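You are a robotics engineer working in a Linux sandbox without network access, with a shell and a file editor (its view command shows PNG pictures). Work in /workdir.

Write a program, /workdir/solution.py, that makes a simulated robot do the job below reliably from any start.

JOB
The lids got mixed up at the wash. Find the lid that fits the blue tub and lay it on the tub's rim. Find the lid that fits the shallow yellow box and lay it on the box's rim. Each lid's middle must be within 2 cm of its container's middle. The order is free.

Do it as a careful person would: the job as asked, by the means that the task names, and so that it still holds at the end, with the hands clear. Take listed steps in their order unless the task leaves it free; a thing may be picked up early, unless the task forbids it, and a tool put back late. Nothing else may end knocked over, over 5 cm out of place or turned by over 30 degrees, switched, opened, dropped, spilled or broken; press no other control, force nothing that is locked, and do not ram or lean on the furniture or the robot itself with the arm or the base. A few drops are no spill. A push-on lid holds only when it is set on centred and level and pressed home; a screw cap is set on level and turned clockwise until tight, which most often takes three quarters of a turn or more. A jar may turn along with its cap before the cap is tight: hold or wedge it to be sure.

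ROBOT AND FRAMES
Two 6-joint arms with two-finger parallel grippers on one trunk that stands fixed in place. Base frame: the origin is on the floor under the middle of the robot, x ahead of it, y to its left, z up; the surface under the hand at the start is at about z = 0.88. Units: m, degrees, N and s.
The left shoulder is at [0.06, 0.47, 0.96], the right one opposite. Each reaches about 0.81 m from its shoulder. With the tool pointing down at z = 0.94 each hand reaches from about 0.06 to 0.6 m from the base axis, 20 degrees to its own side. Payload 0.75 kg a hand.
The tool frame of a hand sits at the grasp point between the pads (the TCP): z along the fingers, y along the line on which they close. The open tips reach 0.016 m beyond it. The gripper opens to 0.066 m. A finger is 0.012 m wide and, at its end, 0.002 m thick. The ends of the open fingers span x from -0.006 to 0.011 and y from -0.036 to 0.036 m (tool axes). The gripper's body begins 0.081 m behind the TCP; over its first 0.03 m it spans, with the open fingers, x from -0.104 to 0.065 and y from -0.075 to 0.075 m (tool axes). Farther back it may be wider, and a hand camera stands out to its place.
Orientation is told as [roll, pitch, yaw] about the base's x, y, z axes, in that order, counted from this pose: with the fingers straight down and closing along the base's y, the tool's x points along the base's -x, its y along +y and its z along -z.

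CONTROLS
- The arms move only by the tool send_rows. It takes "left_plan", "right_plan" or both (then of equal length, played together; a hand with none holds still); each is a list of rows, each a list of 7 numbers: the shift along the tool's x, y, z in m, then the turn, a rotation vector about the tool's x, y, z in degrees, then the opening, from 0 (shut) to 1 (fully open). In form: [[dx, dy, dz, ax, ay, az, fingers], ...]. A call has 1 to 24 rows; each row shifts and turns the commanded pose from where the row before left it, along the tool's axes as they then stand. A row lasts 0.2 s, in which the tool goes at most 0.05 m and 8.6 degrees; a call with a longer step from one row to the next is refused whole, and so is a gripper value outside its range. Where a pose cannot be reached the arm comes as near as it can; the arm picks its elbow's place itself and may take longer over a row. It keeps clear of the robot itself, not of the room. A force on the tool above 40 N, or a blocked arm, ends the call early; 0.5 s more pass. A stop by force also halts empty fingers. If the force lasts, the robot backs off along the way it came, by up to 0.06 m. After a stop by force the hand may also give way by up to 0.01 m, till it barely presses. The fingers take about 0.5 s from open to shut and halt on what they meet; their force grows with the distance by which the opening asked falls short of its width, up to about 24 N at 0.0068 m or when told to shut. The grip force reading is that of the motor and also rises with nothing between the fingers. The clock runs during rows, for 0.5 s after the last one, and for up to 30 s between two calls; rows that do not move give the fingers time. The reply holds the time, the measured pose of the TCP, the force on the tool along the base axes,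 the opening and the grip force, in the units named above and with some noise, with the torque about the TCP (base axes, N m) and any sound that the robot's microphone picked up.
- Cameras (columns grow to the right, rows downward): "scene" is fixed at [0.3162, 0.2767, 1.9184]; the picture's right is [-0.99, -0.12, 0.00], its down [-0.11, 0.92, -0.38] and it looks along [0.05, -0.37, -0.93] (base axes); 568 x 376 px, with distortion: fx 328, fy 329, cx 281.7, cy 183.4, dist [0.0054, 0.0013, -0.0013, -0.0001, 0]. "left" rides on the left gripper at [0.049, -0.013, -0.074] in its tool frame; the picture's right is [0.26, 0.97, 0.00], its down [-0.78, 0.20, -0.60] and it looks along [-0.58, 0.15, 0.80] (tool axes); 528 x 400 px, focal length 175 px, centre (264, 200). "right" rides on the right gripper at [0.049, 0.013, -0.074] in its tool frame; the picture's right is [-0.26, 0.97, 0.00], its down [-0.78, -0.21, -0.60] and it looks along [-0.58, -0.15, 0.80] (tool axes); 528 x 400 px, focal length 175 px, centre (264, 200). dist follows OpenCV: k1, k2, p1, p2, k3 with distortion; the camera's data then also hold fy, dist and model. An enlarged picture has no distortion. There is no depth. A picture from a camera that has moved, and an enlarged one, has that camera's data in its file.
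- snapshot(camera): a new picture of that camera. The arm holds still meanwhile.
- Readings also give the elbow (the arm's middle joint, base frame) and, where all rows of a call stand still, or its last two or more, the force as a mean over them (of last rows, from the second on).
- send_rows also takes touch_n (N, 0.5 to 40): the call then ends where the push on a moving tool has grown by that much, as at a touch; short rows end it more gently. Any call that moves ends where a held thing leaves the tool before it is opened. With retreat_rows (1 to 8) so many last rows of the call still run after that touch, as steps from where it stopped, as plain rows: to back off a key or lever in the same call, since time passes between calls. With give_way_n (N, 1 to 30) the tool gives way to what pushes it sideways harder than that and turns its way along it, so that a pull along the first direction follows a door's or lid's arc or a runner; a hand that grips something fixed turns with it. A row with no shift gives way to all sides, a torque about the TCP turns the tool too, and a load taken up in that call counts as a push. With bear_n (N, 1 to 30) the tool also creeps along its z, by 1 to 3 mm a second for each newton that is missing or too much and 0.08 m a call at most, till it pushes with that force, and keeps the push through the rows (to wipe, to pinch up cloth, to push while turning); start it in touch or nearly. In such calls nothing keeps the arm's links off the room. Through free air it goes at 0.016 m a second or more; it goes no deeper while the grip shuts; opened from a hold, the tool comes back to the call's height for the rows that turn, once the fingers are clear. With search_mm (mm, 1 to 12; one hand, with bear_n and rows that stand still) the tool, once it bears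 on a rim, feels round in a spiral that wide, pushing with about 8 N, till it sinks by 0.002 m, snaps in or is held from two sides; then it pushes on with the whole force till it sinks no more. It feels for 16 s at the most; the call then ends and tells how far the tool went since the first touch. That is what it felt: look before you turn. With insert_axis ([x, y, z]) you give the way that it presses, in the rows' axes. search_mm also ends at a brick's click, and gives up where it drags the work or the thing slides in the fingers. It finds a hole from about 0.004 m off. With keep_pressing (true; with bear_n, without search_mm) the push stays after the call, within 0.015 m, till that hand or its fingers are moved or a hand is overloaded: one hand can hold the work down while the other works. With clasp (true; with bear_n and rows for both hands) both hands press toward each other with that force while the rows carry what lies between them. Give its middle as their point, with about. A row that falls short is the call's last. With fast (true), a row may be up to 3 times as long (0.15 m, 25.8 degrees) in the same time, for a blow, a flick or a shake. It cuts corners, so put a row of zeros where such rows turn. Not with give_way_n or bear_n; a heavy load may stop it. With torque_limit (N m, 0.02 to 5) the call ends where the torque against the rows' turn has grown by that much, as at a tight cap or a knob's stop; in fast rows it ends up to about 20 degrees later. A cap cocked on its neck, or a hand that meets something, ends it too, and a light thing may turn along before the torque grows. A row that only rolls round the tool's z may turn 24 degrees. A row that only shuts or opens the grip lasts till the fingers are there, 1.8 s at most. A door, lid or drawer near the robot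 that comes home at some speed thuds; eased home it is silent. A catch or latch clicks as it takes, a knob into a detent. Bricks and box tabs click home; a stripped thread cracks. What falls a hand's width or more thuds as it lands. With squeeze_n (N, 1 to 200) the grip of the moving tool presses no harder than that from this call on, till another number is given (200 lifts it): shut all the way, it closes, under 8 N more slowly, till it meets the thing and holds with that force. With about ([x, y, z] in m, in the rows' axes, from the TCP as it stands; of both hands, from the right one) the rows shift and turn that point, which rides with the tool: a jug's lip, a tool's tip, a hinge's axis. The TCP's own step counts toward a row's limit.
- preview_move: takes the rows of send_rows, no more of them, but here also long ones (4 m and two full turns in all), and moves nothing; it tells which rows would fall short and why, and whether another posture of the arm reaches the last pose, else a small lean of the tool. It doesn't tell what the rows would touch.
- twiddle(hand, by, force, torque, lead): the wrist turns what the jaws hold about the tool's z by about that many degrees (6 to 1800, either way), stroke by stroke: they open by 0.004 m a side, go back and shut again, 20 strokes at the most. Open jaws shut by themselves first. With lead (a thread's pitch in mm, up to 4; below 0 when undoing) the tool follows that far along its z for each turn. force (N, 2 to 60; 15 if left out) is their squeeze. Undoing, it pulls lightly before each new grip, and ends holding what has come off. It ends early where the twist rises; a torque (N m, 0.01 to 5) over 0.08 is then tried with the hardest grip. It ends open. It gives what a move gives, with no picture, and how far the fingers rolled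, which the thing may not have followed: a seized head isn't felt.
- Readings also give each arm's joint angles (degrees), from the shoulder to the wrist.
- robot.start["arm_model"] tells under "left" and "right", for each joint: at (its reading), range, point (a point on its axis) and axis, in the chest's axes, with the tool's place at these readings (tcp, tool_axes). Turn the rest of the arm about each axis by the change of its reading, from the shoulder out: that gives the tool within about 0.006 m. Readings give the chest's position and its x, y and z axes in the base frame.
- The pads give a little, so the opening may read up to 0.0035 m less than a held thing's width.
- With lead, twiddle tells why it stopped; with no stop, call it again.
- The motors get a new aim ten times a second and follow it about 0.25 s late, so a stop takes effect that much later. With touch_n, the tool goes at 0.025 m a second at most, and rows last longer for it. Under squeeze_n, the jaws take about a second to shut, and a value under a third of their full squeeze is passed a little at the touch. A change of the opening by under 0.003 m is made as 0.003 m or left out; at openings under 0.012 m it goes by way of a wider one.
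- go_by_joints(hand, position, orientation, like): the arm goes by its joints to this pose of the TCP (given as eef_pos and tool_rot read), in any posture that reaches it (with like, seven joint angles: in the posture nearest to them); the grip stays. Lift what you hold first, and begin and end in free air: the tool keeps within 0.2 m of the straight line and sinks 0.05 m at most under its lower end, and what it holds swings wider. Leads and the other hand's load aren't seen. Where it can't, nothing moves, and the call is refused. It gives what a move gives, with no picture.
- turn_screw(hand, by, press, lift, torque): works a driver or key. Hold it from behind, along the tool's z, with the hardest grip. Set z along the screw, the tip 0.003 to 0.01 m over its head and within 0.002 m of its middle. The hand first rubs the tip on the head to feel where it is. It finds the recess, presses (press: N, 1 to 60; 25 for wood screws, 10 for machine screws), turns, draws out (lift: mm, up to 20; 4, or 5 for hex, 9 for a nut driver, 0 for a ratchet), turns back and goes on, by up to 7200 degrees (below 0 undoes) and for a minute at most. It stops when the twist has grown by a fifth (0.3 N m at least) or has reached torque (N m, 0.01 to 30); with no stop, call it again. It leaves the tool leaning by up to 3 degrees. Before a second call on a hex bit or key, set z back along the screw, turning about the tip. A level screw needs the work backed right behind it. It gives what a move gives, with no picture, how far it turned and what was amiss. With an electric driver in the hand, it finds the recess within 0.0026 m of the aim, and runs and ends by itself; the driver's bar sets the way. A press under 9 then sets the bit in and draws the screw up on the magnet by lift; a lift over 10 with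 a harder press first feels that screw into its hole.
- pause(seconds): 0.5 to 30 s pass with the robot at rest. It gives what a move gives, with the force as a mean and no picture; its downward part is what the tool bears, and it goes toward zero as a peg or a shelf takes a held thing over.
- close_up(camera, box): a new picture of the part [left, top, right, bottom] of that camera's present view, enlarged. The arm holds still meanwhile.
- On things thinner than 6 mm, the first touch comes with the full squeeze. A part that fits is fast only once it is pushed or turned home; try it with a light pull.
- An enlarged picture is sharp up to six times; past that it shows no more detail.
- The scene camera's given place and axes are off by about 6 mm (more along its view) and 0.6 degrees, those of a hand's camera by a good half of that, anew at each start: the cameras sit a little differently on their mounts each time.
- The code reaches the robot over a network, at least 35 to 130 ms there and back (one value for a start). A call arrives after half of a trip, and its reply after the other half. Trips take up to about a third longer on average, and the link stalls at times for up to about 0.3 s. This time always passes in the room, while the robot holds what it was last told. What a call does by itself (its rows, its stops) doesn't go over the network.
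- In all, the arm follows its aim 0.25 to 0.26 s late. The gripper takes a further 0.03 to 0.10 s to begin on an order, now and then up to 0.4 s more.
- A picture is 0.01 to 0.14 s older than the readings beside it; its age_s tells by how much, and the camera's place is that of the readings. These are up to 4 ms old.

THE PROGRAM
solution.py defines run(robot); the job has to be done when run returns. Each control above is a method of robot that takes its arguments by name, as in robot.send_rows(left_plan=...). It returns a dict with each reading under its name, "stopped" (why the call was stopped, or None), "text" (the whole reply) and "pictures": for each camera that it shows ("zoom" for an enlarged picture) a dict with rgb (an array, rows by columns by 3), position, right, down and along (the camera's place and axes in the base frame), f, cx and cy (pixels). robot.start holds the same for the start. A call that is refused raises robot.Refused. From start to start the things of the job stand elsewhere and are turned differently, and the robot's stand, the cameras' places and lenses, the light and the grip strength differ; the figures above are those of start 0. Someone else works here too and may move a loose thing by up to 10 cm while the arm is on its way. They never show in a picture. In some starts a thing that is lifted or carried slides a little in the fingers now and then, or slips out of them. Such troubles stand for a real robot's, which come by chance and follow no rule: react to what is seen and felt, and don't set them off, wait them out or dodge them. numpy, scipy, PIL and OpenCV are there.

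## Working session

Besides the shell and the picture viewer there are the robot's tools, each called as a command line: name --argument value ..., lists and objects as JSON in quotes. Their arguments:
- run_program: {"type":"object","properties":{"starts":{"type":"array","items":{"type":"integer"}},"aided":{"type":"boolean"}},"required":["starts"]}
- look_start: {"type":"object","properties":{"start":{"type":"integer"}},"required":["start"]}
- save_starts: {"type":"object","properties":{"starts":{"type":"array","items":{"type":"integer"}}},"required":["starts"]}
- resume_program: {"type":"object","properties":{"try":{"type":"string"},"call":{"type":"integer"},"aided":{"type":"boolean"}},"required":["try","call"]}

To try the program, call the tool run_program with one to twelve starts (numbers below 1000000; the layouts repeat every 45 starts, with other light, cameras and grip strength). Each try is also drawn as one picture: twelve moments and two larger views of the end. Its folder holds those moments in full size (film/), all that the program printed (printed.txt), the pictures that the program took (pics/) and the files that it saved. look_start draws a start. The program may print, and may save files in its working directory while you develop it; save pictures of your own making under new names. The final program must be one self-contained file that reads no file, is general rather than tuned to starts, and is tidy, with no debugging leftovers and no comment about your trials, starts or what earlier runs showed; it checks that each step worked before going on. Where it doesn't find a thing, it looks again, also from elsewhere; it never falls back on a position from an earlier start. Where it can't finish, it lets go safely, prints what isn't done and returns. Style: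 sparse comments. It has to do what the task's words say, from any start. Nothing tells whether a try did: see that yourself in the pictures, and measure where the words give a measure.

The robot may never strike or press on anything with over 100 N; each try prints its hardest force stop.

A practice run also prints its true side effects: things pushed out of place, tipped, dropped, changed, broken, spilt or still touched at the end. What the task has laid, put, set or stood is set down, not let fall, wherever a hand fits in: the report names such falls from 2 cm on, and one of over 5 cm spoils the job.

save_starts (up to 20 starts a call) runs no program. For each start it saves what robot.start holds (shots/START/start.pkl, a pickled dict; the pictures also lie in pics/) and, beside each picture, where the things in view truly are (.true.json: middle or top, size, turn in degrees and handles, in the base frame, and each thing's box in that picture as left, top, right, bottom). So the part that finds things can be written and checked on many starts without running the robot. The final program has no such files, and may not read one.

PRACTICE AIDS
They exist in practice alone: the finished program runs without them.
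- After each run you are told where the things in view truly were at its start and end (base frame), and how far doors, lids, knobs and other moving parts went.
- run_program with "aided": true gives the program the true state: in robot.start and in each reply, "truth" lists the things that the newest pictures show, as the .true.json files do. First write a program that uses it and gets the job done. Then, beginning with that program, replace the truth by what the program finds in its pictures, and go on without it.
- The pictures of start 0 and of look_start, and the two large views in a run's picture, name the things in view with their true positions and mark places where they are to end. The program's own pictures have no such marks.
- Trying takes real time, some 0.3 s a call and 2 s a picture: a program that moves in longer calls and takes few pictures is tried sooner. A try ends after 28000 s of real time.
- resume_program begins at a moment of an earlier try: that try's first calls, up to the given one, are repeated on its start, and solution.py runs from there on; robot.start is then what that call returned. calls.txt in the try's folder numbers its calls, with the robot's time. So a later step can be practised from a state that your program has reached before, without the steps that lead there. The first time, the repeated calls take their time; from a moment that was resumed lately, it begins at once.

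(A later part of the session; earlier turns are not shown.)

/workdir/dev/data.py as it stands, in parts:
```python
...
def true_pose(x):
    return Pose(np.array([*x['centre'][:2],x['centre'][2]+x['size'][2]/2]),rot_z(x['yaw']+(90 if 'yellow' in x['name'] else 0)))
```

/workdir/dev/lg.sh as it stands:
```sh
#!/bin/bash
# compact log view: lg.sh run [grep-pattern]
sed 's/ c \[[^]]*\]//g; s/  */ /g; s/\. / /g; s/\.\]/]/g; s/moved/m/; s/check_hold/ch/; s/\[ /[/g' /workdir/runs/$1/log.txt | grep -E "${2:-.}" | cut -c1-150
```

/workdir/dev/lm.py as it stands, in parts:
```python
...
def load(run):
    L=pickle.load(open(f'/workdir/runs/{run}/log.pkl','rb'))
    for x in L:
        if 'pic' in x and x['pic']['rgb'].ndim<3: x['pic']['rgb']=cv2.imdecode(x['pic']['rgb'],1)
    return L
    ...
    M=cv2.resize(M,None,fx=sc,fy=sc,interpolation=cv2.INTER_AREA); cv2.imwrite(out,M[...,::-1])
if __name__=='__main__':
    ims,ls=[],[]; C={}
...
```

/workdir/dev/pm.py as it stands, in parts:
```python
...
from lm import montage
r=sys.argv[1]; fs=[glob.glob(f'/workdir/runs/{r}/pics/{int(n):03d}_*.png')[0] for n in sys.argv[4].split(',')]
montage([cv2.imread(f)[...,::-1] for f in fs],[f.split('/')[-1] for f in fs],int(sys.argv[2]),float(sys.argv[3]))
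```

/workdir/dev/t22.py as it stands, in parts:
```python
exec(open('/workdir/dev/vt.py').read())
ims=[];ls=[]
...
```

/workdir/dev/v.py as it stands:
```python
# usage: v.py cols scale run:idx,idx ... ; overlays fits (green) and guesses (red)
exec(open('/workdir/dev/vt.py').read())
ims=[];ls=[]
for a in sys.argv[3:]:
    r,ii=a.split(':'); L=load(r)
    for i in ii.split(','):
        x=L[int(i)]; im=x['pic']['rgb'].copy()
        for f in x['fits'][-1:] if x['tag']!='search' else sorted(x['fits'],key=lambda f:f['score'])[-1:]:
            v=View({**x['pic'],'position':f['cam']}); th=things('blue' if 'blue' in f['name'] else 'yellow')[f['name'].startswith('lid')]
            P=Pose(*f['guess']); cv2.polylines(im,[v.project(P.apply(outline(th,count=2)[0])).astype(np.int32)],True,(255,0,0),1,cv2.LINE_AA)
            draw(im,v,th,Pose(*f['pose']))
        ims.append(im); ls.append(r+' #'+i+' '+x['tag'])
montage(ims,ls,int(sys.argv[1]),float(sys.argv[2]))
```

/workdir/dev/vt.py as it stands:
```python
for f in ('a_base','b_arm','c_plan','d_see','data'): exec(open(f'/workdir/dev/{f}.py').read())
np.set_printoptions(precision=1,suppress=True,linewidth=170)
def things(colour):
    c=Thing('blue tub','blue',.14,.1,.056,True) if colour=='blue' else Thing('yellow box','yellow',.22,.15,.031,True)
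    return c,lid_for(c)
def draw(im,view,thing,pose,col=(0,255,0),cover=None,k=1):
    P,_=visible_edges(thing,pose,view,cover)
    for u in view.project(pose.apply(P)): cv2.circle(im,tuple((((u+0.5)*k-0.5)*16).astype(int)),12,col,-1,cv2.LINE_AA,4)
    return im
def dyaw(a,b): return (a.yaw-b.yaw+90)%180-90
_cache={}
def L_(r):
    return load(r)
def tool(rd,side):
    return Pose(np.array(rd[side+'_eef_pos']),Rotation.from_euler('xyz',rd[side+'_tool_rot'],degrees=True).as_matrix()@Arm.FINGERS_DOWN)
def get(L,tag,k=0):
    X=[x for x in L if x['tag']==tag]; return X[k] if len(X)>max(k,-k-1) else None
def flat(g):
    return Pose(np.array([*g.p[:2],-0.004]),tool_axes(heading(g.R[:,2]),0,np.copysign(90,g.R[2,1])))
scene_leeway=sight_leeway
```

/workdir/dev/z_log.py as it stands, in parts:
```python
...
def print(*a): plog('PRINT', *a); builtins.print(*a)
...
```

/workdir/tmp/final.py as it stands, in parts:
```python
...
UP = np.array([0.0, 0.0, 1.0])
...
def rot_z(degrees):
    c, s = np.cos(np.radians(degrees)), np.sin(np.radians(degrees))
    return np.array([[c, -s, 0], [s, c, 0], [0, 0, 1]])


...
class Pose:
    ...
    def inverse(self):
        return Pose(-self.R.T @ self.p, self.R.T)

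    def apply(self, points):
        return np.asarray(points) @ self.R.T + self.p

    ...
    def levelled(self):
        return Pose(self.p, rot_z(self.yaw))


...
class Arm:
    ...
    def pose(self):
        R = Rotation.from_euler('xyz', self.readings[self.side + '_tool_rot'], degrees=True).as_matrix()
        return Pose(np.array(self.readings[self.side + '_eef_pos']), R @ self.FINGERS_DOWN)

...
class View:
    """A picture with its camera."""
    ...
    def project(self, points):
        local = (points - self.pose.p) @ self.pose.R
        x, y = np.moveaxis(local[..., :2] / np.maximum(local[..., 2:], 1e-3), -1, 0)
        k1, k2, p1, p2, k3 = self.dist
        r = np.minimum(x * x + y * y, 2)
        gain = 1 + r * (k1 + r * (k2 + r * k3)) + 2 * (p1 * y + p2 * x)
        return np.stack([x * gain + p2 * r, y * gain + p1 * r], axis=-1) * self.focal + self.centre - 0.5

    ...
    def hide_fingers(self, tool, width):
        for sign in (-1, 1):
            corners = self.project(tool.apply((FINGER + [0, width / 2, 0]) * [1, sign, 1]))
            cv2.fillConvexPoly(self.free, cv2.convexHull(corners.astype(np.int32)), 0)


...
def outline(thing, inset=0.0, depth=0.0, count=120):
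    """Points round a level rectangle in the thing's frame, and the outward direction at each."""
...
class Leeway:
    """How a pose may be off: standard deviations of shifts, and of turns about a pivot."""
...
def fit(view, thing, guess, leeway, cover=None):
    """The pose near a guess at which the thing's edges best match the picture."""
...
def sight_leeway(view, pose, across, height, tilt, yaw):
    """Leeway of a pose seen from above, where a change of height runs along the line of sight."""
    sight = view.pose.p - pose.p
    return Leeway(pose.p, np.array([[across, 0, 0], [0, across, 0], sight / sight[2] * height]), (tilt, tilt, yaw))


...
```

View /workdir/tmp/a.png

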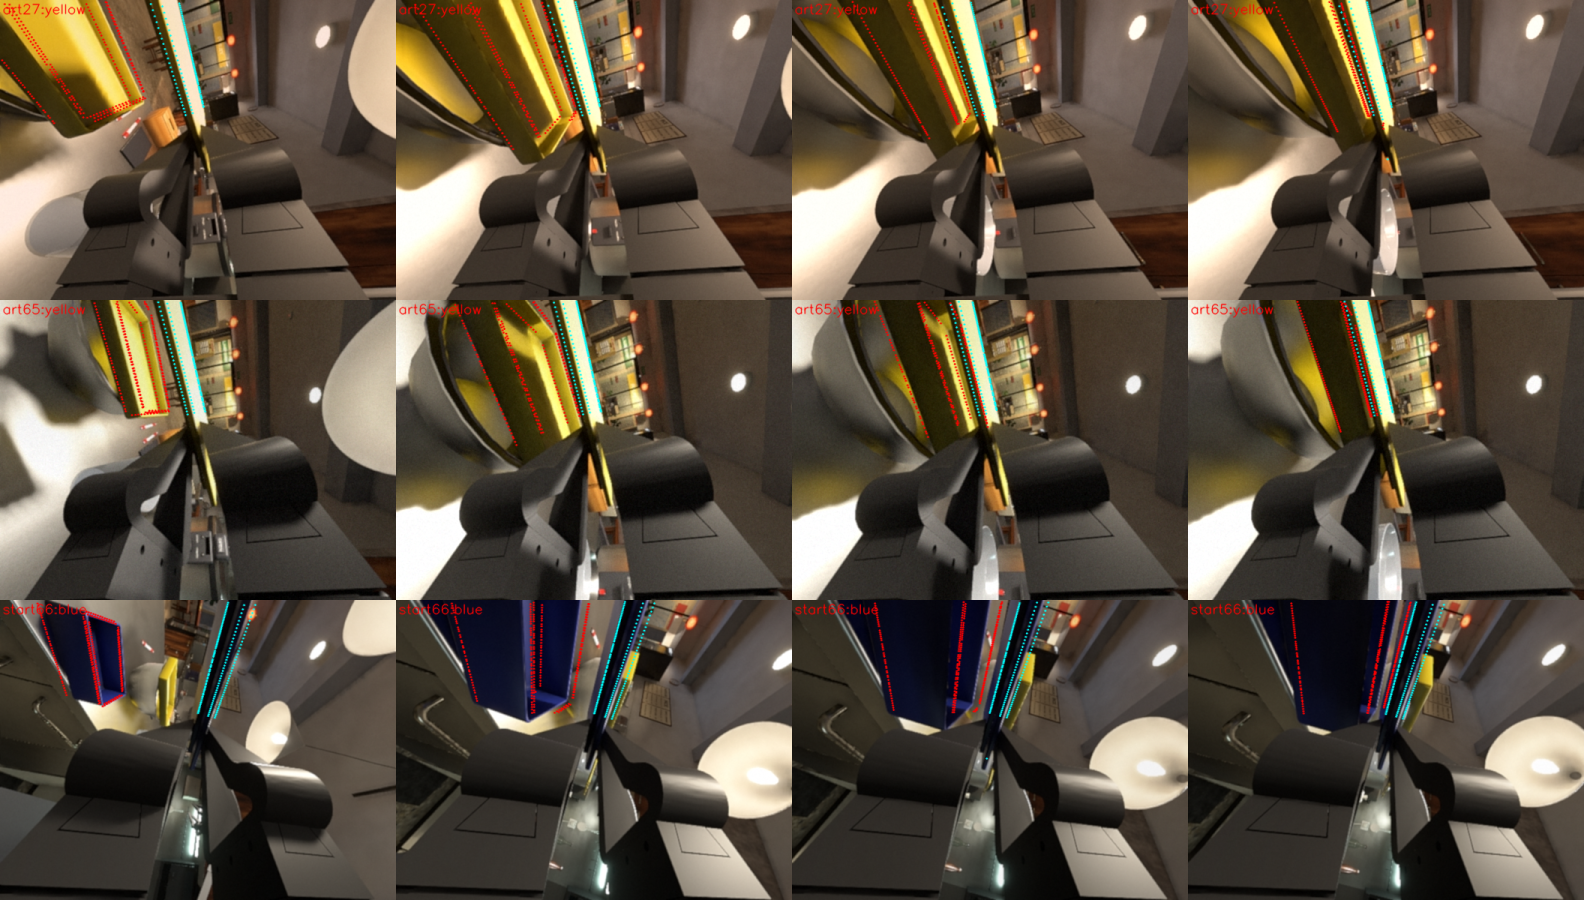

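```bash
cd /workdir/dev; cat > t23.py <<'E'
exec(open('/workdir/dev/vt.py').read())
from multiprocessing import Pool
def one(r):
  out=[]; L=load(r)
  for col in ('blue','yellow'):
    X=[x for x in L if x['tag']=='extra' and x['colour']==col][:4]; c,l=things(col); row=[]
    for x in X:
        T,P,G,C=[Pose(*x[k]) for k in('tool','pose','grip','cont')]; M=P@T.inverse()
        TC,TL=[true_pose(x['truth'][n]) for n in NAMES[col]]; lid=T@G.inverse()
        true=(TL.p[2]-TC.p[2])-(lid.p[2]-C.p[2]); res=[true*1000]
        for mask,across,deg in VAR:
            v=View(x['pic']); v.hide_fingers(P,x['width'])
            if mask:
                pts=np.concatenate([outline(l,-0.002,d,8)[0] for d in (-0.002,0.011)]); W=(M@lid).apply(pts)
                W=W[((W-v.pose.p)@v.pose.R)[:,2]>0.02]
                cv2.fillConvexPoly(v.free,cv2.convexHull(v.project(W).astype(np.int32)),0)
            s=x['eye']-C.p
            f=fit(v,c,M@C,Leeway(P.p,np.array([[across,0,0],[0,across,0],s/s[2]*0.009])@M.R.T,(deg,)*3),replace(l,pose=M@lid))
            T2=C@f.pose.inverse()@P
            res+=[(T2.p[2]-T.p[2])*1000,((T2@G.inverse()).p[2]-lid.p[2])*1000,f.score,f.support]
        row.append(res)
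    out.append((r,col,np.array(row)))
  return out
VAR=[(0,0.003,1.5),(1,0.003,1.5),(1,0.005,2)]
if __name__=='__main__':
  R=sum(Pool(6).map(one,sorted(os.path.basename(p) for a in sys.argv[1:] for p in glob.glob('/workdir/runs/'+a))),[])
  pickle.dump(R,open('../tmp/t23.pkl','wb'))
  for col in ('blue','yellow'):
    A=np.array([a for r,c,a in R if c==col]); print(col,'true mean/sd',A[:,:,0].mean(0),A[:,:,0].std(0))
    for k,var in enumerate(VAR):
        for j,n in (1,'tcp'),(2,'lid'):
            e=A[:,:,j+4*k]-A[:,:,0]; print(' ',var,n,e.mean(0),e.std(0),abs(e).max(0),(A[:,:,3+4*k].min(0)*100).round() if j==1 else '')
  for r,c,a in R: print(r[4:],c[0],a[:,0],a[:,5],a[:,6])
E
python t23.py '031*'
```

```text
blue true mean/sd [-0.7 -2.1 -1.2 -0.9] [7.  6.1 6.  5.4]
  (0, 0.003, 1.5) tcp [ 4.1  2.2  1.3 -1.2] [3.7 2.6 2.8 5.2] [12.9  7.   7.9 15.5] [45. 36. 31. 36.]
  (0, 0.003, 1.5) lid [4.3 2.9 3.6 0.2] [3.6 2.8 2.8 4.3] [12.7  7.8 10.2  9.4] 
  (1, 0.003, 1.5) tcp [4.1 2.5 0.8 2.2] [3.7 3.2 3.  3.9] [12.9  9.4  7.8 10.3] [45. 36. 32.  3.]
  (1, 0.003, 1.5) lid [4.3 3.3 2.5 3.1] [3.6 3.5 2.8 3.7] [12.7 11.5 10.3 10.4] 
  (1, 0.005, 2) tcp [4.6 3.4 1.2 0.7] [3.6 3.9 2.8 3.7] [13.1 12.8  7.7 10.1] [47. 36. 34.  3.]
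  (1, 0.005, 2) lid [4.5 4.  2.8 1.8] [3.3 4.  2.7 3.9] [12.8 14.1 10.2 10. ] 
yellow true mean/sd [4.6 3.2 4.3 4.8] [3.8 5.2 5.3 5.4]
  (0, 0.003, 1.5) tcp [ 4.2  3.1 -3.9 -6. ] [3.8 2.9 7.4 4.1] [ 8.7  7.1 19.1 13.3] [54. 46. 45. 49.]
  (0, 0.003, 1.5) lid [ 3.6  2.  -2.9 -3.8] [2.6 2.4 6.1 3.2] [ 8.1  6.  15.6  9.1] 
  (1, 0.003, 1.5) tcp [ 4.5  3.8  0.7 -1.7] [3.7 3.  3.4 3.1] [8.7 7.6 6.3 7.6] [54. 40. 37. 38.]
  (1, 0.003, 1.5) lid [ 3.8  2.8  0.3 -0.9] [2.6 2.1 3.  3.6] [8.1 6.1 6.1 8.9] 
  (1, 0.005, 2) tcp [ 6.7  4.5  1.4 -1.8] [3.6 3.4 3.6 3.2] [11.7  9.9  6.8  7.9] [57. 45. 39. 40.]
  (1, 0.005, 2) lid [ 5.6  3.5  1.8 -0.8] [3.  2.5 3.8 3.7] [10.4  7.9  7.7  9. ] 
start117 b [ 2.6  0.8  1.  -0.1] [4.  0.4 1.8 1.6] [3.8 1.  1.8 1.7]
start117 y [3.6 0.7 1.2 1.4] [ 9.7  4.1  3.2 -1.9] [ 8.   2.4  1.5 -2.1]
start225 b [5.7 4.2 5.  4.2] [5.5 1.4 1.7 1.1] [7.2 4.2 4.6 4.5]
start225 y [ 3.7 -9.  -6.8 -6.7] [  7.2  -5.4 -10.3  -1.4] [  7.   -9.1 -12.9   2.1]
start226 b [-0.9 -2.3 -1.1  0.1] [4.5 4.7 2.5 3.7] [4.2 5.4 4.4 4.1]
start226 y [-2.3 -1.2 -0.8 -1.3] [ 4.7  2.6 -1.9 -0. ] [ 5.9  2.4 -1.1 -0.5]
start27 b [-13.5  -8.1  -6.9  -6.3] [-10.   -6.2  -9.7   1.8] [-11.2  -7.   -7.1   1.4]
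start27 y [ 9.8 10.1 12.  12.5] [ 7.9 14.4 11.1 12.9] [10.4 16.2 11.4 13.5]
start65 b [ 1.5  0.1 -0.7 -0.3] [ 1.9  0.3 -0.5  0.8] [4.2 1.4 0.4 3.2]
start65 y [8.  4.3 2.  5.1] [16.7  6.4  5.8  2.1] [15.3  5.6  5.1  1.8]
start66 b [3.1 5.3 6.6 6.5] [3.  8.6 6.2 5.8] [2.4 9.8 9.1 9. ]
start66 y [5.8 4.2 4.4 3.2] [ 7.9  3.8  3.  -1.4] [ 8.9  5.2  3.5 -0.5]
start69 b [-0.7 -6.2 -6.4 -6.3] [12.2  3.2  1.4 -0.6] [12.   5.3  3.8  1. ]
start69 y [4.8 2.9 4.8 6. ] [ 4.  10.5  9.3  5.1] [4.7 7.3 9.7 6.1]
start70 b [-4.1 -2.9 -2.3 -2.3] [ 4.6  1.3 -1.3 -0. ] [4.9 2.  0.5 0.7]
start70 y [ 1.5  9.2 10.3 10.7] [7.1 6.1 4.4 3.1] [5.8 8.  7.1 6.8]
start72 b [-13.2 -14.4 -12.7  -9.8] [ -8.3 -11.8 -12.    0.5] [ -9.3 -11.9  -9.6   0.6]
start72 y [ 9.2  8.1 12.1 12.6] [16.7 14.5 13.7 12.9] [15.6 12.3 14.4 14.7]
start74 b [-1.4 -4.9 -3.2 -3.2] [ 1.  -2.  -2.1 -2.9] [ 0.6 -1.9 -1.5 -1.7]
start74 y [-1.7 -1.5  1.6  2.8] [6.6 4.9 0.9 0. ] [-0.8  3.1 -0.2 -0.4]
start75 b [-0.5 -5.1 -3.7 -3.4] [ 4.  -3.3 -6.6 -6.3] [ 6.2 -0.5 -3.1 -4.5]
start75 y [7.6 4.6 6.4 5.1] [7.4 8.5 9.8 1.9] [9.8 7.8 7.9 2.3]
start76 b [12.6  8.8  9.8  9.8] [17.7  8.3 13.2 10. ] [17.3  7.7 12.   6.3]
start76 y [5.4 6.3 4.2 5.8] [14.1 13.2 10.5  3.3] [11.3 11.4  8.   3.2]
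```

```bash
cd /workdir/dev; cat > t24.py <<'E'
exec(open('/workdir/dev/vt.py').read())
from multiprocessing import Pool
def one(r):
  out=[]; L=load(r)
  for col in ('blue','yellow'):
    X=[x for x in L if x['tag']=='extra' and x['colour']==col][:4]; c,l=things(col); x=X[1]; row=[]
    T,P,G,C=[Pose(*x[k]) for k in('tool','pose','grip','cont')]; M=P@T.inverse()
    TC,TL=[true_pose(x['truth'][n]) for n in NAMES[col]]; lid=T@G.inverse()
    true=(TL.p-TC.p)-(lid.p-C.p); s=x['eye']-lid.p; s=s/s[2]; lat=lid.R@rot_z(90*x['gside'])[:,1]
    for sh,deg in VAR:
        v=View(x['pic']); v.hide_fingers(P,x['width'])
        f=fit(v,c,M@C,Leeway(P.p,np.eye(3)*sh,(deg,)*3)); T2=C@f.pose.inverse()@P
        dz=T2.p[2]-T.p[2]; dl=(T2@G.inverse()).p[2]-lid.p[2]
        row.append([(dz-true[2])*1000,(dl-true[2])*1000,-true@lat*1000,(s*dz-true)@lat*1000,(s*dl-true)@lat*1000,(s*(dl-.0025)-true)@lat*1000,(s*true[2]-true)@lat*1000,f.score*100,f.support*100])
    out.append((r,col,np.array(row)))
  return out
VAR=[(0.004,1.5),(0.006,1.5),([.003,.003,.009],1.5),([.002,.002,.009],1),([.002,.002,.009],2)]
if __name__=='__main__':
  R=sum(Pool(6).map(one,sorted(os.path.basename(p) for a in sys.argv[1:] for p in glob.glob('/workdir/runs/'+a))),[])
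  for col in ('blue','yellow'):
    A=np.array([a for r,c,a in R if c==col]); print(col,'z tcp, z lid | lat rms: none tcp lid lid-2.5 ideal')
    for k,var in enumerate(VAR): print(' ',var,A[:,k,:2].mean(0),A[:,k,:2].std(0),abs(A[:,k,:2]).max(0),'|',np.sqrt((A[:,k,2:7]**2).mean(0)),abs(A[:,k,2:7]).max(0),A[:,k,7:].min(0))
E
python t24.py '031*'; ./lg.sh 031_start65 'miss|push' | tail -22 | cut -c1-120; ./lg.sh 031_start66 'miss|push|NOTE' | grep -v ' blub\| yely' | cut -c1-130;  ./lg.sh 031_start225 'miss|push|PRINT' | tail -13| grep -v ' blub' | cut -c1-120
```

```text
blue z tcp, z lid | lat rms: none tcp lid lid-2.5 ideal
  (0.004, 1.5) [2.4 3.1] [3.1 3. ] [6.5 7.3] | [1.1 0.9 1.  1.1 0.9] [2.9 1.8 1.9 2.2 2. ] [36.2 48.8]
  (0.006, 1.5) [2.9 3.5] [4.  4.1] [12.4 13.5] | [1.1 1.  1.  1.1 0.9] [2.9 1.8 1.9 2.2 2. ] [34.8 51.6]
  ([0.003, 0.003, 0.009], 1.5) [2.3 3. ] [2.7 2.9] [7.2 7.9] | [1.1 0.9 1.  1.1 0.9] [2.9 1.9 2.  2.3 2. ] [36.1 48.5]
  ([0.002, 0.002, 0.009], 1) [2.8 3.4] [2.8 2.9] [8.1 8.5] | [1.1 0.9 1.  1.  0.9] [2.9 1.9 2.  2.3 2. ] [31.9 49.2]
  ([0.002, 0.002, 0.009], 2) [2.7 3.4] [2.6 2.7] [7.5 8.3] | [1.1 0.9 1.  1.  0.9] [2.9 1.9 2.  2.3 2. ] [39.7 50.8]
yellow z tcp, z lid | lat rms: none tcp lid lid-2.5 ideal
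  (0.004, 1.5) [0.6 0.3] [2.5 1.7] [5.  3.3] | [2.  0.6 0.7 1.1 0.8] [3.6 1.  1.4 2.2 2. ] [45. 51.]
  (0.006, 1.5) [3.1 2.1] [2.7 2.3] [6.2 5.8] | [2.  1.1 1.  0.9 0.8] [3.6 1.7 1.8 1.7 2. ] [47.9 56.5]
  ([0.003, 0.003, 0.009], 1.5) [2.3 1.7] [2.8 2.3] [6.2 5.6] | [2.  0.9 1.  1.  0.8] [3.6 1.7 1.8 2.  2. ] [44.7 53.4]
  ([0.002, 0.002, 0.009], 1) [ 0.3 -0. ] [3.9 2.8] [7.8 6.7] | [2.  1.3 1.2 1.7 0.8] [3.6 3.5 3.  4.1 2. ] [44.8 50.7]
  ([0.002, 0.002, 0.009], 2) [0.4 0.2] [4.2 3.1] [8.9 7.6] | [2.  1.4 1.3 1.7 0.8] [3.6 4.  3.4 4.5 2. ] [45.9 50.5]
 #56 miss yely s0.72 u0.79 m [-0 -0.4 0 ] 0.1 err [6 6 5] rel [-1 -35 6] y-1 t2
 #58 push/approach/place_tool/survey lidy s0.52 u0.68 m [-15.5 -3 -7 ] 5.1 err [-9 1 -4] 
 shut attempt/push right w 0.0 E [5.5 -8.1 -1.6] 5.1 t 136.8
 #59 push/check_lid lidy s0.52 u0.81 m [-8 0.6 -1.1] 2.1 err [6 5 3] rel [-1 -8 6] y0 t2
 #60 push/check_lid lidy s0.51 u0.79 m [-0.2 0.4 -1.6] 1.3 err [6 6 5] rel [-1 0 4] y0 t0
 #61 miss/check_lid lidy s0.71 u0.78 m [1.1 -0.1 -2.2] 1.4 err [6 6 4] rel [-1 1 4] y0 t0
 #62 miss yely s0.28 u0.55 m [0.6 0.1 0 ] 0.3 err [7 6 5] rel [-1 1 4] y0 t0
 #62 miss yely s0.50 u0.55 m [10.9 0 0 ] 0.1 err [17 6 5] rel [-1 1 4] y0 t0
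 #64 push/approach/place_tool/survey lidy s0.55 u0.63 m [-14.5 -6.3 -14 ] 3.2 err [-9 -1 -10] 
 shut attempt/push right w 0.0 E [-10.9 7.8 -4 ] 3.2 t 158.2
 #65 push/check_lid lidy s0.62 u0.75 m [-10.1 -0.1 -2 ] 1.4 err [6 6 4] rel [-1 1 4] y0 t0
 #66 push/check_lid lidy s0.59 u0.75 m [-4 -0.1 -2.1] 1.4 err [6 6 4] rel [-1 1 4] y0 t0
 #67 push/check_lid lidy s0.58 u0.74 m [0.7 0 -2.1] 1.4 err [7 6 4] rel [-1 0 4] y0 t0
 #68 miss/check_lid lidy s0.70 u0.77 m [0.1 -0 -2.3] 1.3 err [7 6 4] rel [-1 0 4] y0 t0
 #69 miss yely s0.32 u0.73 m [0.8 -0.6 0 ] 0.7 err [7 6 5] rel [-1 0 4] y0 t0
 #69 miss yely s0.44 u0.49 m [11.2 0 0 ] 0.3 err [17 6 5] rel [-1 0 4] y0 t0
 #70 unfinished/miss/check_lid lidb s0.79 u0.86 m [-0 -0 -0.6] 1.4 err [7 4 1] rel [1 1 4] y-1 t0
 #71 unfinished/miss blub s0.39 u0.87 m [1 -0.4 0 ] 0.2 err [7 4 0] rel [1 1 4] y-1 t0
 #71 unfinished/miss blub s0.08 u0.56 BAD m [1.3 -0.1 0 ] 0.1 err [7 5 0] rel [1 1 4] y-1 t0
 #72 unfinished/miss/check_lid lidy s0.70 u0.77 m [0 -0 -2.3] 1.3 err [7 6 4] rel [-1 0 4] y0 t0
 #73 unfinished/miss yely s0.31 u0.69 m [0.8 0 0 ] 0.7 err [7 6 5] rel [-1 0 4] y0 t0
 #73 unfinished/miss yely s0.44 u0.48 m [11.2 -0 0 ] 0.3 err [17 6 5] rel [-1 0 4] y0 t0
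NOTE attempt/withdraw None [('left hand out of reach, approached as far as the arm can', 'row 2 (row 2: joint 5 at its end (1 is a
 #27 miss/check_lid lidb s0.69 u0.80 m [-2 3.5 -1.6] 5.2 err [-5 -9 -3] rel [-3 -29 7] y0 t3
 #30 push/approach/place_tool/survey lidb s0.67 u0.74 m [6 3.8 1.4] 2.5 err [1 -5 -1] 
 shut attempt/push left w 0.0 E [7.9 -5.2 0.5] 2.5 t 68.7
 #31 push/check_lid lidb s0.38 u0.65 m [-7.1 2 0 ] 0.3 err [-7 -8 0] rel [-2 -6 6] y0 t2
 #32 push/check_lid lidb s0.38 u0.68 m [1.6 -0.5 -0.2] 0.1 err [-7 -8 2] rel [-2 2 4] y0 t0
 #33 miss/check_lid lidb s0.73 u0.82 m [-11.2 0.7 -2 ] 3.7 err [-6 -9 -0] rel [0 -1 4] y-3 t0
 #36 push/approach/place_tool/survey lidb s0.59 u0.65 m [4.4 2.9 -0.8] 1.9 err [-1 -6 -1] 
 shut attempt/push left w 0.0 E [1 -5.2 -2.1] 1.9 t 90.4
 #37 push/check_lid lidb s0.58 u0.72 m [-8.6 3.2 -1.5] 2.9 err [-6 -9 1] rel [0 -1 4] y-3 t0
 #38 push/check_lid lidb s0.57 u0.70 m [-1.6 0.7 -1.5] 2.9 err [-6 -9 1] rel [0 -1 4] y-3 t0
 #39 miss/check_lid lidb s0.73 u0.82 m [0.3 -0 -2.1] 2.8 err [-6 -9 -0] rel [0 -1 4] y-3 t0
NOTE attempt/bring/take/approach None [('right hand out of reach, approached as far as the arm can', 'row 2 (row 2: joint 5 at its
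 #61 miss/check_lid lidy s0.67 u0.79 m [-3 0.5 -0.3] 2.2 err [-2 -9 -5] rel [-1 -37 6] y-0 t2
 #64 push/approach/place_tool/survey lidy s0.71 u0.78 m [8 1.7 3.8] 2.3 err [6 -7 -2] 
 shut attempt/push right w 0.0 E [12.4 -4.5 3.3] 2.3 t 159.0
 #65 push/check_lid lidy s0.39 u0.62 m [-6.3 1.5 -0.5] 2.8 err [-4 -9 -6] rel [-3 -6 6] y1 t2
 #66 push/check_lid lidy s0.43 u0.67 m [0.1 0.2 -0.5] 1.4 err [-3 -8 -4] rel [-2 0 4] y1 t0
 #67 miss/check_lid lidy s0.77 u0.85 m [-8.2 -2 -1.2] 1.2 err [-4 -8 -4] rel [-1 -2 4] y1 t0
 #70 push/approach/place_tool/survey lidy s0.61 u0.78 m [1.7 -3.6 0.8] 2.9 err [-2 -11 -3] 
 shut attempt/push right w 0.0 E [-3 2.5 2.4] 2.9 t 181.6
 #71 push/check_lid lidy s0.55 u0.76 m [-8.5 0.2 -0.7] 1.2 err [-4 -7 -4] rel [-1 -2 4] y1 t0
 #72 push/check_lid lidy s0.52 u0.75 m [-4.6 -0.1 -0.7] 1.1 err [-4 -7 -4] rel [-1 1 4] y1 t0
 #73 push/check_lid lidy s0.52 u0.75 m [-0.3 0.1 -0.7] 1.2 err [-4 -7 -4] rel [-1 1 4] y1 t0
 #74 miss/check_lid lidy s0.77 u0.84 m [0.5 -0.2 -1.4] 1.3 err [-3 -8 -5] rel [-1 1 4] y1 t0
 #76 unfinished/miss/check_lid lidb s0.74 u0.82 m [-0 -0 -2.1] 2.8 err [-6 -9 -0] rel [0 -1 4] y-3 t0
 #78 unfinished/miss/check_lid lidy s0.77 u0.84 m [-0 0.1 -1.3] 1.3 err [-3 -8 -4] rel [-1 1 4] y1 t0
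 shut attempt/push right w 0.0 E [8.2 -10.9 -4.5] 6.5 t 128.3
 #59 push/check_lid lidy s0.43 u0.64 m [-7.1 2 -0.7] 2.6 err [-5 -17 -1] rel [0 -7 6] y1 t2
 #60 push/check_lid lidy s0.47 u0.69 m [-0 1.5 -0.8] 1.3 err [-5 -16 1] rel [-1 0 4] y1 t0
 #61 miss/check_lid lidy s0.77 u0.84 m [0.6 -0.3 -1.6] 1.4 err [-4 -16 -0] rel [-1 0 4] y1 t0
 #62 miss yely s0.63 u0.69 m [0.7 -0.2 0 ] 0.0 err [-4 -17 0] rel [-1 0 4] y1 t0
 #62 miss yely s0.87 u0.95 m [5.1 -6.4 0 ] 1.5 err [0 -23 0] rel [-1 0 4] y1 t0
PRINT yellow box: no hand can push the lid of the yellow box further
 #63 unfinished/miss/check_lid lidb s0.71 u0.79 m [0.4 -0.8 -2.9] 2.1 err [-5 -17 -1] rel [-3 -1 4] y1 t0
 #65 unfinished/miss/check_lid lidy s0.77 u0.84 m [0 -0 -1.6] 1.3 err [-4 -16 -0] rel [-1 0 4] y1 t0
 #66 unfinished/miss yely s0.64 u0.69 m [-0.1 0.4 0 ] 0.0 err [-0 -23 0] rel [-1 0 4] y1 t0
 #66 unfinished/miss yely s0.64 u0.69 m [-0.1 0.4 0 ] 0.0 err [-0 -23 0] rel [-1 0 4] y1 t0
```

```bash
cd /workdir/dev; grep -h CHANGED ../runs/031_start66/log.txt; echo; grep CHANGED ../runs/0{16,17,27,28,30,31}*/log.txt | grep -v start66 | cut -c9-130 | head -20; python v.py 3 0.7 031_start66:31,32,33,65,66,67; sed -n '/^5[0-9] /p;/^6[0-9] /p;/^7[0-9] /p' ../runs/031_start66/calls.txt | tr '\n' ';'
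```

```text
CHANGED blue tub [0.413, -0.037, 0.908] [0.405, -0.034, 0.908] 75.3
CHANGED blue tub [0.405, -0.034, 0.908] [0.412, -0.037, 0.908] 95.6
CHANGED yellow food box [0.61, -0.22, 1.006] [0.604, -0.221, 1.006] 168.2

017_start137/log.txt:CHANGED sugar pot [0.427, 0.264, 0.942] [0.431, 0.259, 0.943] 257.4
50 52.0 s close_up;51 54.0 s send_rows;52 55.6 s send_rows;53 57.5 s send_rows;54 58.5 s send_rows;55 62.0 s go_by_joints;56 62.8 s send_rows;57 62.9 s close_up;58 63.1 s close_up;59 63.4 s snapshot;60 66.2 s go_by_joints;61 66.3 s snapshot;62 67.5 s send_rows;63 68.7 s send_rows;64 70.7 s send_rows;65 71.5 s send_rows;66 74.1 s send_rows;67 74.2 s close_up;68 75.3 s send_rows;69 75.4 s close_up;70 77.0 s send_rows;71 78.6 s send_rows;72 80.4 s send_rows;73 83.2 s go_by_joints;74 84.4 s send_rows;75 84.5 s close_up;76 84.7 s close_up;77 85.0 s snapshot;78 87.9 s go_by_joints;79 88.0 s snapshot;
```

View /workdir/tmp/a.png

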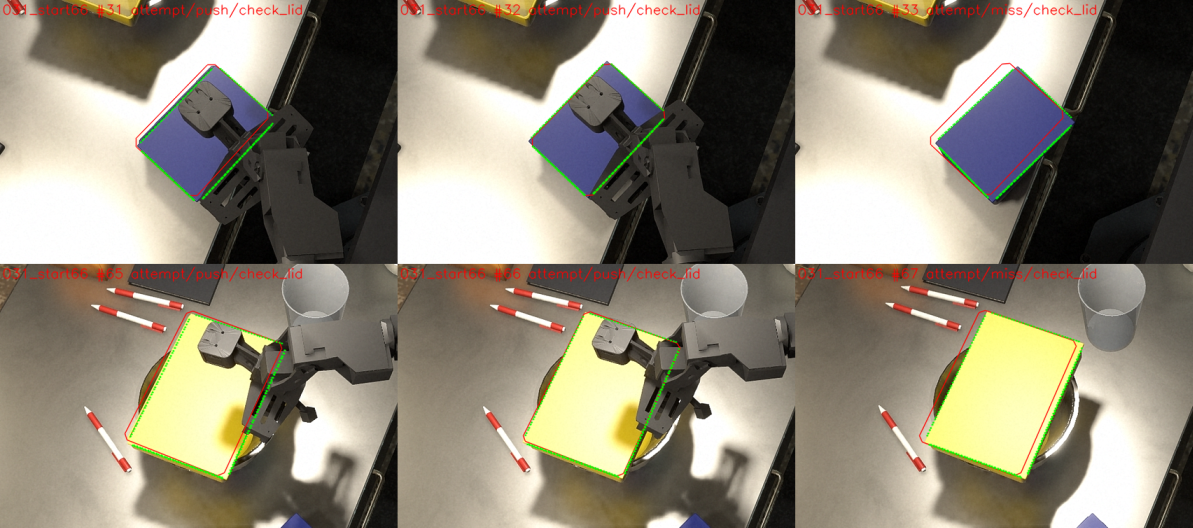

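```bash
cd /workdir/dev; cat > t25.py <<'E'
exec(open('/workdir/dev/vt.py').read())
n=0; S=[]
for r in sorted(os.path.basename(p) for a in sys.argv[1:] for p in glob.glob('/workdir/runs/'+a)):
    for i,x in enumerate(load(r)):
        if x['tag'].endswith('miss') and len(x['fits'])==2:
            a,b=x['fits']; n+=1
            if b['score']>max(0.4,a['score']+0.1): print(r,i,a['name'],'%.2f %.2f u%.2f'%(a['score'],b['score'],b['support']),(b['pose'][0]-b['guess'][0])*1000)
        if 'miss/check_lid' in x['tag'] and x['fits']: S.append((x['fits'][0]['support'],x['fits'][0]['score'],r,i))
print(n); print([('%.2f %.2f'%s[:2],s[2][2:],s[3]) for s in sorted(S)[:16]],len(S))
E
python t25.py '016*' '017*' '021*' '027*' '028*' '03[01]*'
```

```text
016_start56 29 blue tub 0.68 0.83 u0.90 [8.3 0.7 0. ]
016_start56 55 blue tub 0.68 0.82 u0.91 [8.3 0.6 0. ]
016_start93 58 yellow box 0.59 0.70 u0.76 [-1.8 -1.3  0. ]
017_start135 52 yellow box 0.55 0.86 u0.95 [-0.1 -0.7  0. ]
017_start137 84 yellow box 0.45 0.67 u0.89 [ 0.8 -0.3  0. ]
017_start140 72 yellow box 0.35 0.49 u0.54 [ 8.6 -0.5  0. ]
017_start140 76 yellow box 0.38 0.50 u0.54 [ 8.6 -0.5  0. ]
017_start144 29 blue tub 0.68 0.83 u0.91 [9.2 6.1 0. ]
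017_start144 55 blue tub 0.68 0.80 u0.88 [ 8.5 -0.7  0. ]
021_start149 53 yellow box 0.35 0.46 u0.77 [11.2  3.8  0. ]
021_start92 23 blue tub 0.35 0.49 u0.62 [-23.3   8.    0. ]
021_start92 54 blue tub 0.47 0.57 u0.63 [ 6.7 -0.6  0. ]
027_start196 45 yellow box 0.28 0.44 u0.63 [3.6 0.1 0. ]
027_start196 49 yellow box 0.27 0.44 u0.63 [3.6 0.1 0. ]
028_start187 45 yellow box 0.72 0.86 u0.95 [ 6.5 -8.2  0. ]
028_start187 47 yellow box 0.73 0.86 u0.95 [ 6.5 -8.2  0. ]
028_start187 72 blue tub 0.48 0.60 u0.97 [ 0.9 -4.4  0. ]
028_start187 74 blue tub 0.49 0.59 u0.95 [ 1.  -4.5  0. ]
028_start187 76 yellow box 0.73 0.86 u0.95 [ 6.5 -8.1  0. ]
031_start117 64 blue tub 0.14 0.42 u0.47 [3.  0.3 0. ]
031_start225 62 yellow box 0.63 0.87 u0.95 [ 5.1 -6.4  0. ]
031_start65 62 yellow box 0.28 0.50 u0.55 [10.9  0.   0. ]
031_start65 69 yellow box 0.32 0.44 u0.49 [11.2  0.   0. ]
031_start65 73 yellow box 0.31 0.44 u0.48 [11.2 -0.   0. ]
031_start66 40 blue tub 0.71 0.82 u0.92 [-0.9 -3.4  0. ]
031_start72 62 yellow box 0.74 0.84 u0.91 [ 1.5 -3.4  0. ]
031_start72 66 yellow box 0.74 0.84 u0.91 [ 1.5 -3.4  0. ]
328
[('0.50 0.44', '7_start193', 50), ('0.50 0.45', '7_start193', 58), ('0.50 0.45', '7_start193', 74), ('0.50 0.45', '7_start193', 70), ('0.51 0.46', '7_start193', 62), ('0.51 0.46', '7_start193', 66), ('0.52 0.46', '7_start193', 54), ('0.52 0.46', '7_start193', 22), ('0.63 0.56', '1_start117', 27), ('0.65 0.58', '1_start117', 63), ('0.65 0.58', '1_start117', 33), ('0.67 0.61', '6_start56', 52), ('0.68 0.62', '6_start56', 56), ('0.68 0.57', '7_start198', 43), ('0.70 0.59', '7_start146', 53), ('0.70 0.59', '7_start146', 57)] 328
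```

```bash
cd /workdir/dev; cat > t26.py <<'E'
exec(open('/workdir/dev/vt.py').read())
for col in ('blue','yellow'):
  A=[]
  for r in sorted(os.path.basename(p) for a in sys.argv[1:] for p in glob.glob('/workdir/runs/'+a)):
    X=[x for x in load(r) if x['tag']=='extra' and x['colour']==col][1:4]; row=[]
    for x in X:
        T,P,G,C=[Pose(*x[k]) for k in('tool','pose','grip','cont')]
        TC,TL=[true_pose(x['truth'][n]) for n in NAMES[col]]; lid=T@G.inverse()
        true=(TL.p-TC.p)-(lid.p-C.p); s=x['eye']-lid.p; s=s/s[2]; lat=lid.levelled().R@rot_z(90*x['gside'])[:,1]
        row.append([(lid.p-C.p)@lat*1000,(s*true[2]-true)@lat*1000,(TL.p-TC.p)@lat*1000])
    A.append(row)
    if col=='blue': print(r[4:],np.array(row).T.ravel())
  A=np.array(A); print(col,'control',np.sqrt((A[:,:,0]**2).mean(0)),'meas(ideal z)',np.sqrt((A[:,:,1]**2).mean(0)),'true',np.sqrt((A[:,:,2]**2).mean(0)))
E
python t26.py '031*'
cat > t27.py <<'E'
exec(open('/workdir/dev/vt.py').read())
import json
from multiprocessing import Pool
def test(v,l,g):
    a=fit(v,l,g,sight_leeway(v,g,0.012,0.002,2,7)); b=fit(v,l,g,sight_leeway(v,g,0.012,0.005,10,7))
    return a.score,a.support,a.pose.tilt,b.score,b.support,b.pose.tilt,b.pose
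def one(r):
    out=[]
    for i,x in enumerate(load(r)):
        if 'attempt/miss/check_lid' in x['tag'] and x['fits']:
            f=x['fits'][0]; l=things('blue' if 'blue' in f['name'] else 'yellow')[1]
            out.append((r,i,*test(View({**x['pic'],'position':f['cam']},f['cast']),l,Pose(*f['guess']))[:6]))
    return out
if __name__=='__main__':
    R=sum(Pool(6).map(one,sorted(os.path.basename(p) for a in sys.argv[1:] for p in glob.glob('/workdir/runs/'+a))),[])
    for x in sorted(R,key=lambda x:-x[-1])[:14]: print(x[:2],np.array(x[2:])*[100,100,1,100,100,1])
    print(len(R))
    p=json.load(open('../runs/029_start27/pics/133_zoom.json')); p['rgb']=cv2.imread('../runs/029_start27/pics/133_zoom.png')[...,::-1].copy()
    v=View(p); l=things('yellow')[1]; t=test(v,l,Pose(np.array([0.57-.033,-0.274,1.022+.014+.006]),rot_z(90))); print(t[:6],t[6].p*1000)
E
python t27.py '027_start193' '031*' '017*'
```

```text
start117 [ 0.6  0.2  1.8  0.1  0.3  1.2  0.3 -0.5  0.6]
start225 [ 1.4  0.4 -0.1  0.4 -0.2 -0.5  0.5  0.  -0.2]
start226 [ 1.  -1.6 -0.4 -1.2 -0.6 -1.1  1.6 -1.2  0.8]
start27 [ 3.1  0.2 -0.   2.   1.   1.3  2.  -0.  -0.6]
start65 [-1.5  0.2 -1.1  0.6  0.1 -0.2 -2.2  0.  -0.9]
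start66 [ 1.7  0.8 -0.9  0.3  0.6  0.8  0.5 -0.8 -2.7]
start69 [0.9 2.5 0.5 0.9 0.3 0.7 1.1 3.3 0.8]
start70 [ 1.8  0.5 -1.5 -0.9 -0.6 -0.   3.1  1.4 -1.1]
start72 [ 1.7  0.6 -1.2  1.3  0.9  1.3  1.2  0.4 -2. ]
start74 [ 1.4  0.7  1.4 -0.4 -0.2 -0.5  1.   0.4  1.4]
start75 [ 1.2  2.3 -2.3  0.1  0.1  0.3  1.5  2.5 -2.3]
start76 [ 0.5 -4.6 -1.2  0.8  0.6  0.6 -2.3 -7.6 -4. ]
blue control [1.5 1.8 1.2] meas(ideal z) [0.9 0.5 0.8] true [1.7 2.6 1.8]
yellow control [5.1 1.7 1.1] meas(ideal z) [0.8 0.5 0.5] true [5.4 3.  2.1]
('027_start193', 70) [45.  50.5  0.8 68.7 77.8 20.3]
('027_start193', 54) [45.8 51.6  0.9 68.8 77.8 19.8]
('027_start193', 62) [45.5 51.3  0.8 68.7 77.3 17.9]
('027_start193', 22) [45.8 51.7  0.9 54.9 62.  12.7]
('017_start143', 23) [61.3 73.2  5.6 75.7 82.9  9.5]
('017_start136', 23) [72.5 79.9  2.3 77.1 84.3  7.6]
('017_start135', 23) [73.4 80.5  1.7 80.  87.3  7.3]
('031_start66', 27) [69.  80.5  5.2 79.2 86.6  7.2]
('031_start75', 27) [70.4 82.   5.5 76.2 83.1  6.9]
('031_start72', 27) [67.9 73.9  1.1 76.4 83.9  6.2]
('017_start143', 28) [71.2 80.1  3.4 77.5 84.5  5.6]
('017_start138', 28) [71.7 79.9  1.9 78.8 86.8  5.5]
('017_start135', 28) [80.1 87.1  0.3 82.3 89.7  5.3]
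('031_start27', 27) [74.6 81.2  1.2 78.  85.7  5.1]
104
(np.float64(0.4260616522708128), np.float32(0.4825767), np.float64(1.1249975996876378), np.float64(0.6855294840681533), np.float32(0.78590745), np.float64(17.684982244673687)) [ 523.3 -280.4 1046.1]
```

```bash
cd /workdir/dev; cat > t28.py <<'E'
exec(open('/workdir/dev/vt.py').read())
import json
def both(v,col,g,pivot):
    c,l=things(col); lw=Leeway(pivot,np.eye(3)*0.02,(3,)*3)
    a=fit(v,l,g,lw); b=fit(v,c,g+-UP*0.004,lw); return '%s lid %.2f %.2f cont %.2f %.2f'%(col,a.score,a.support,b.score,b.support)
for r in ('027_start184','022_start184'):
  for i,x in enumerate(load(r)):
    if 'miss/survey' in x['tag'] and x['fits']:
        f=x['fits'][0]; print(r,i,both(View(x['pic']),'blue' if 'blue' in f['name'] else 'yellow',Pose(*f['guess']),f['leeway'][0]))
for n in ('155','163'):
    p=json.load(open(f'../runs/029_start27/pics/{n}_right.json')); p['rgb']=cv2.imread(f'../runs/029_start27/pics/{n}_right.png')[...,::-1].copy()
    v=View(p); print(both(v,'yellow',Pose(np.array([0.57,-0.274,1.04]),rot_z(90)),v.pose.p-0.12*v.pose.R[:,2]))
E
python t28.py
```

```text
027_start184 23 blue lid 0.76 0.83 cont 0.50 0.60
027_start184 27 blue lid 0.77 0.84 cont 0.50 0.60
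027_start184 44 yellow lid 0.73 0.81 cont 0.55 0.68
027_start184 49 yellow lid 0.71 0.77 cont 0.54 0.61
027_start184 50 blue lid 0.77 0.84 cont 0.50 0.60
027_start184 51 yellow lid 0.70 0.76 cont 0.53 0.59
022_start184 23 blue lid 0.77 0.84 cont 0.45 0.54
022_start184 28 blue lid 0.77 0.84 cont 0.45 0.53
022_start184 45 yellow lid 0.67 0.81 cont 0.39 0.50
022_start184 50 yellow lid 0.65 0.77 cont 0.36 0.45
022_start184 51 blue lid 0.77 0.84 cont 0.44 0.53
022_start184 52 yellow lid 0.61 0.75 cont 0.35 0.45
yellow lid 0.42 0.52 cont 0.63 0.74
yellow lid 0.42 0.52 cont 0.63 0.73
```

```bash
cd /workdir/dev; cat > t29.py <<'E'
exec(open('/workdir/dev/vt.py').read())
from multiprocessing import Pool
def test(v,c,l,g):
    a=fit(v,l,g,sight_leeway(v,g,0.012,0.002,2,7)); w=fit(v,l,g,sight_leeway(v,g,0.012,0.005,10,7)); b=fit(v,c,g+-UP*0.006,sight_leeway(v,g,0.012,0.002,0,7))
    return a.score,a.support,w.score,w.pose.tilt/100,b.score,b.support
def one(r):
    out=[]
    for i,x in enumerate(load(r)):
        if not x['fits']: continue
        f=x['fits'][0]; col='blue' if 'blue' in f['name'] else 'yellow'; c,l=things(col); V=lambda:View({**x['pic'],'position':f['cam']},f['cast'])
        if 'attempt/miss/check_lid' in x['tag']: out.append(('laid',col,*test(V(),c,l,Pose(*f['guess']))))
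        if x['tag'].endswith('search') and not f['name'].startswith('lid'): out.append(('bare',col,*test(V(),c,l,Pose(*f['pose'])+UP*0.006)))
    return out
if __name__=='__main__':
    R=sum(Pool(6).map(one,sorted(os.path.basename(p) for a in sys.argv[1:] for p in glob.glob('/workdir/runs/'+a))),[])
    for k in ('laid','bare'):
      for col in ('blue','yellow'):
        A=np.array([x[2:] for x in R if x[:2]==(k,col)])*100; P=lambda v:np.percentile(v,[0,5,50,95,100]).round().astype(int)
        print(k,col,len(A),'flat',P(A[:,0]),'sup',P(A[:,1]),'wide-flat',P(A[:,2]-A[:,0]),'tilt',P(A[:,3]),'bare-flat',P(A[:,4]-A[:,0]),'bare-wide',P(A[:,4]-A[:,2]))
E
python t29.py '016*' '031*' '017*' '021*'
```

```text
laid blue 75 flat [56 66 72 82 85] sup [63 73 80 89 93] wide-flat [-1  0  3  8 14] tilt [ 0  1  3  7 10] bare-flat [-59 -57 -48 -39 -33] bare-wide [-61 -58 -53 -43 -36]
laid yellow 79 flat [59 63 75 82 84] sup [67 72 84 89 91] wide-flat [-1  0  1  3  4] tilt [0 0 2 3 4] bare-flat [-59 -56 -48 -37 -30] bare-wide [-59 -57 -50 -39 -30]
bare blue 77 flat [22 33 39 50 52] sup [41 45 54 71 74] wide-flat [-16   0   6  14  23] tilt [ 0  1 10 29 31] bare-flat [-24 -18  14  31  37] bare-wide [-34 -28   9  24  37]
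bare yellow 149 flat [19 21 37 55 63] sup [21 35 49 76 82] wide-flat [ 0  3  9 15 21] tilt [ 3  4 14 20 22] bare-flat [-29 -23  27  39  48] bare-wide [-42 -34  16  31  41]
```

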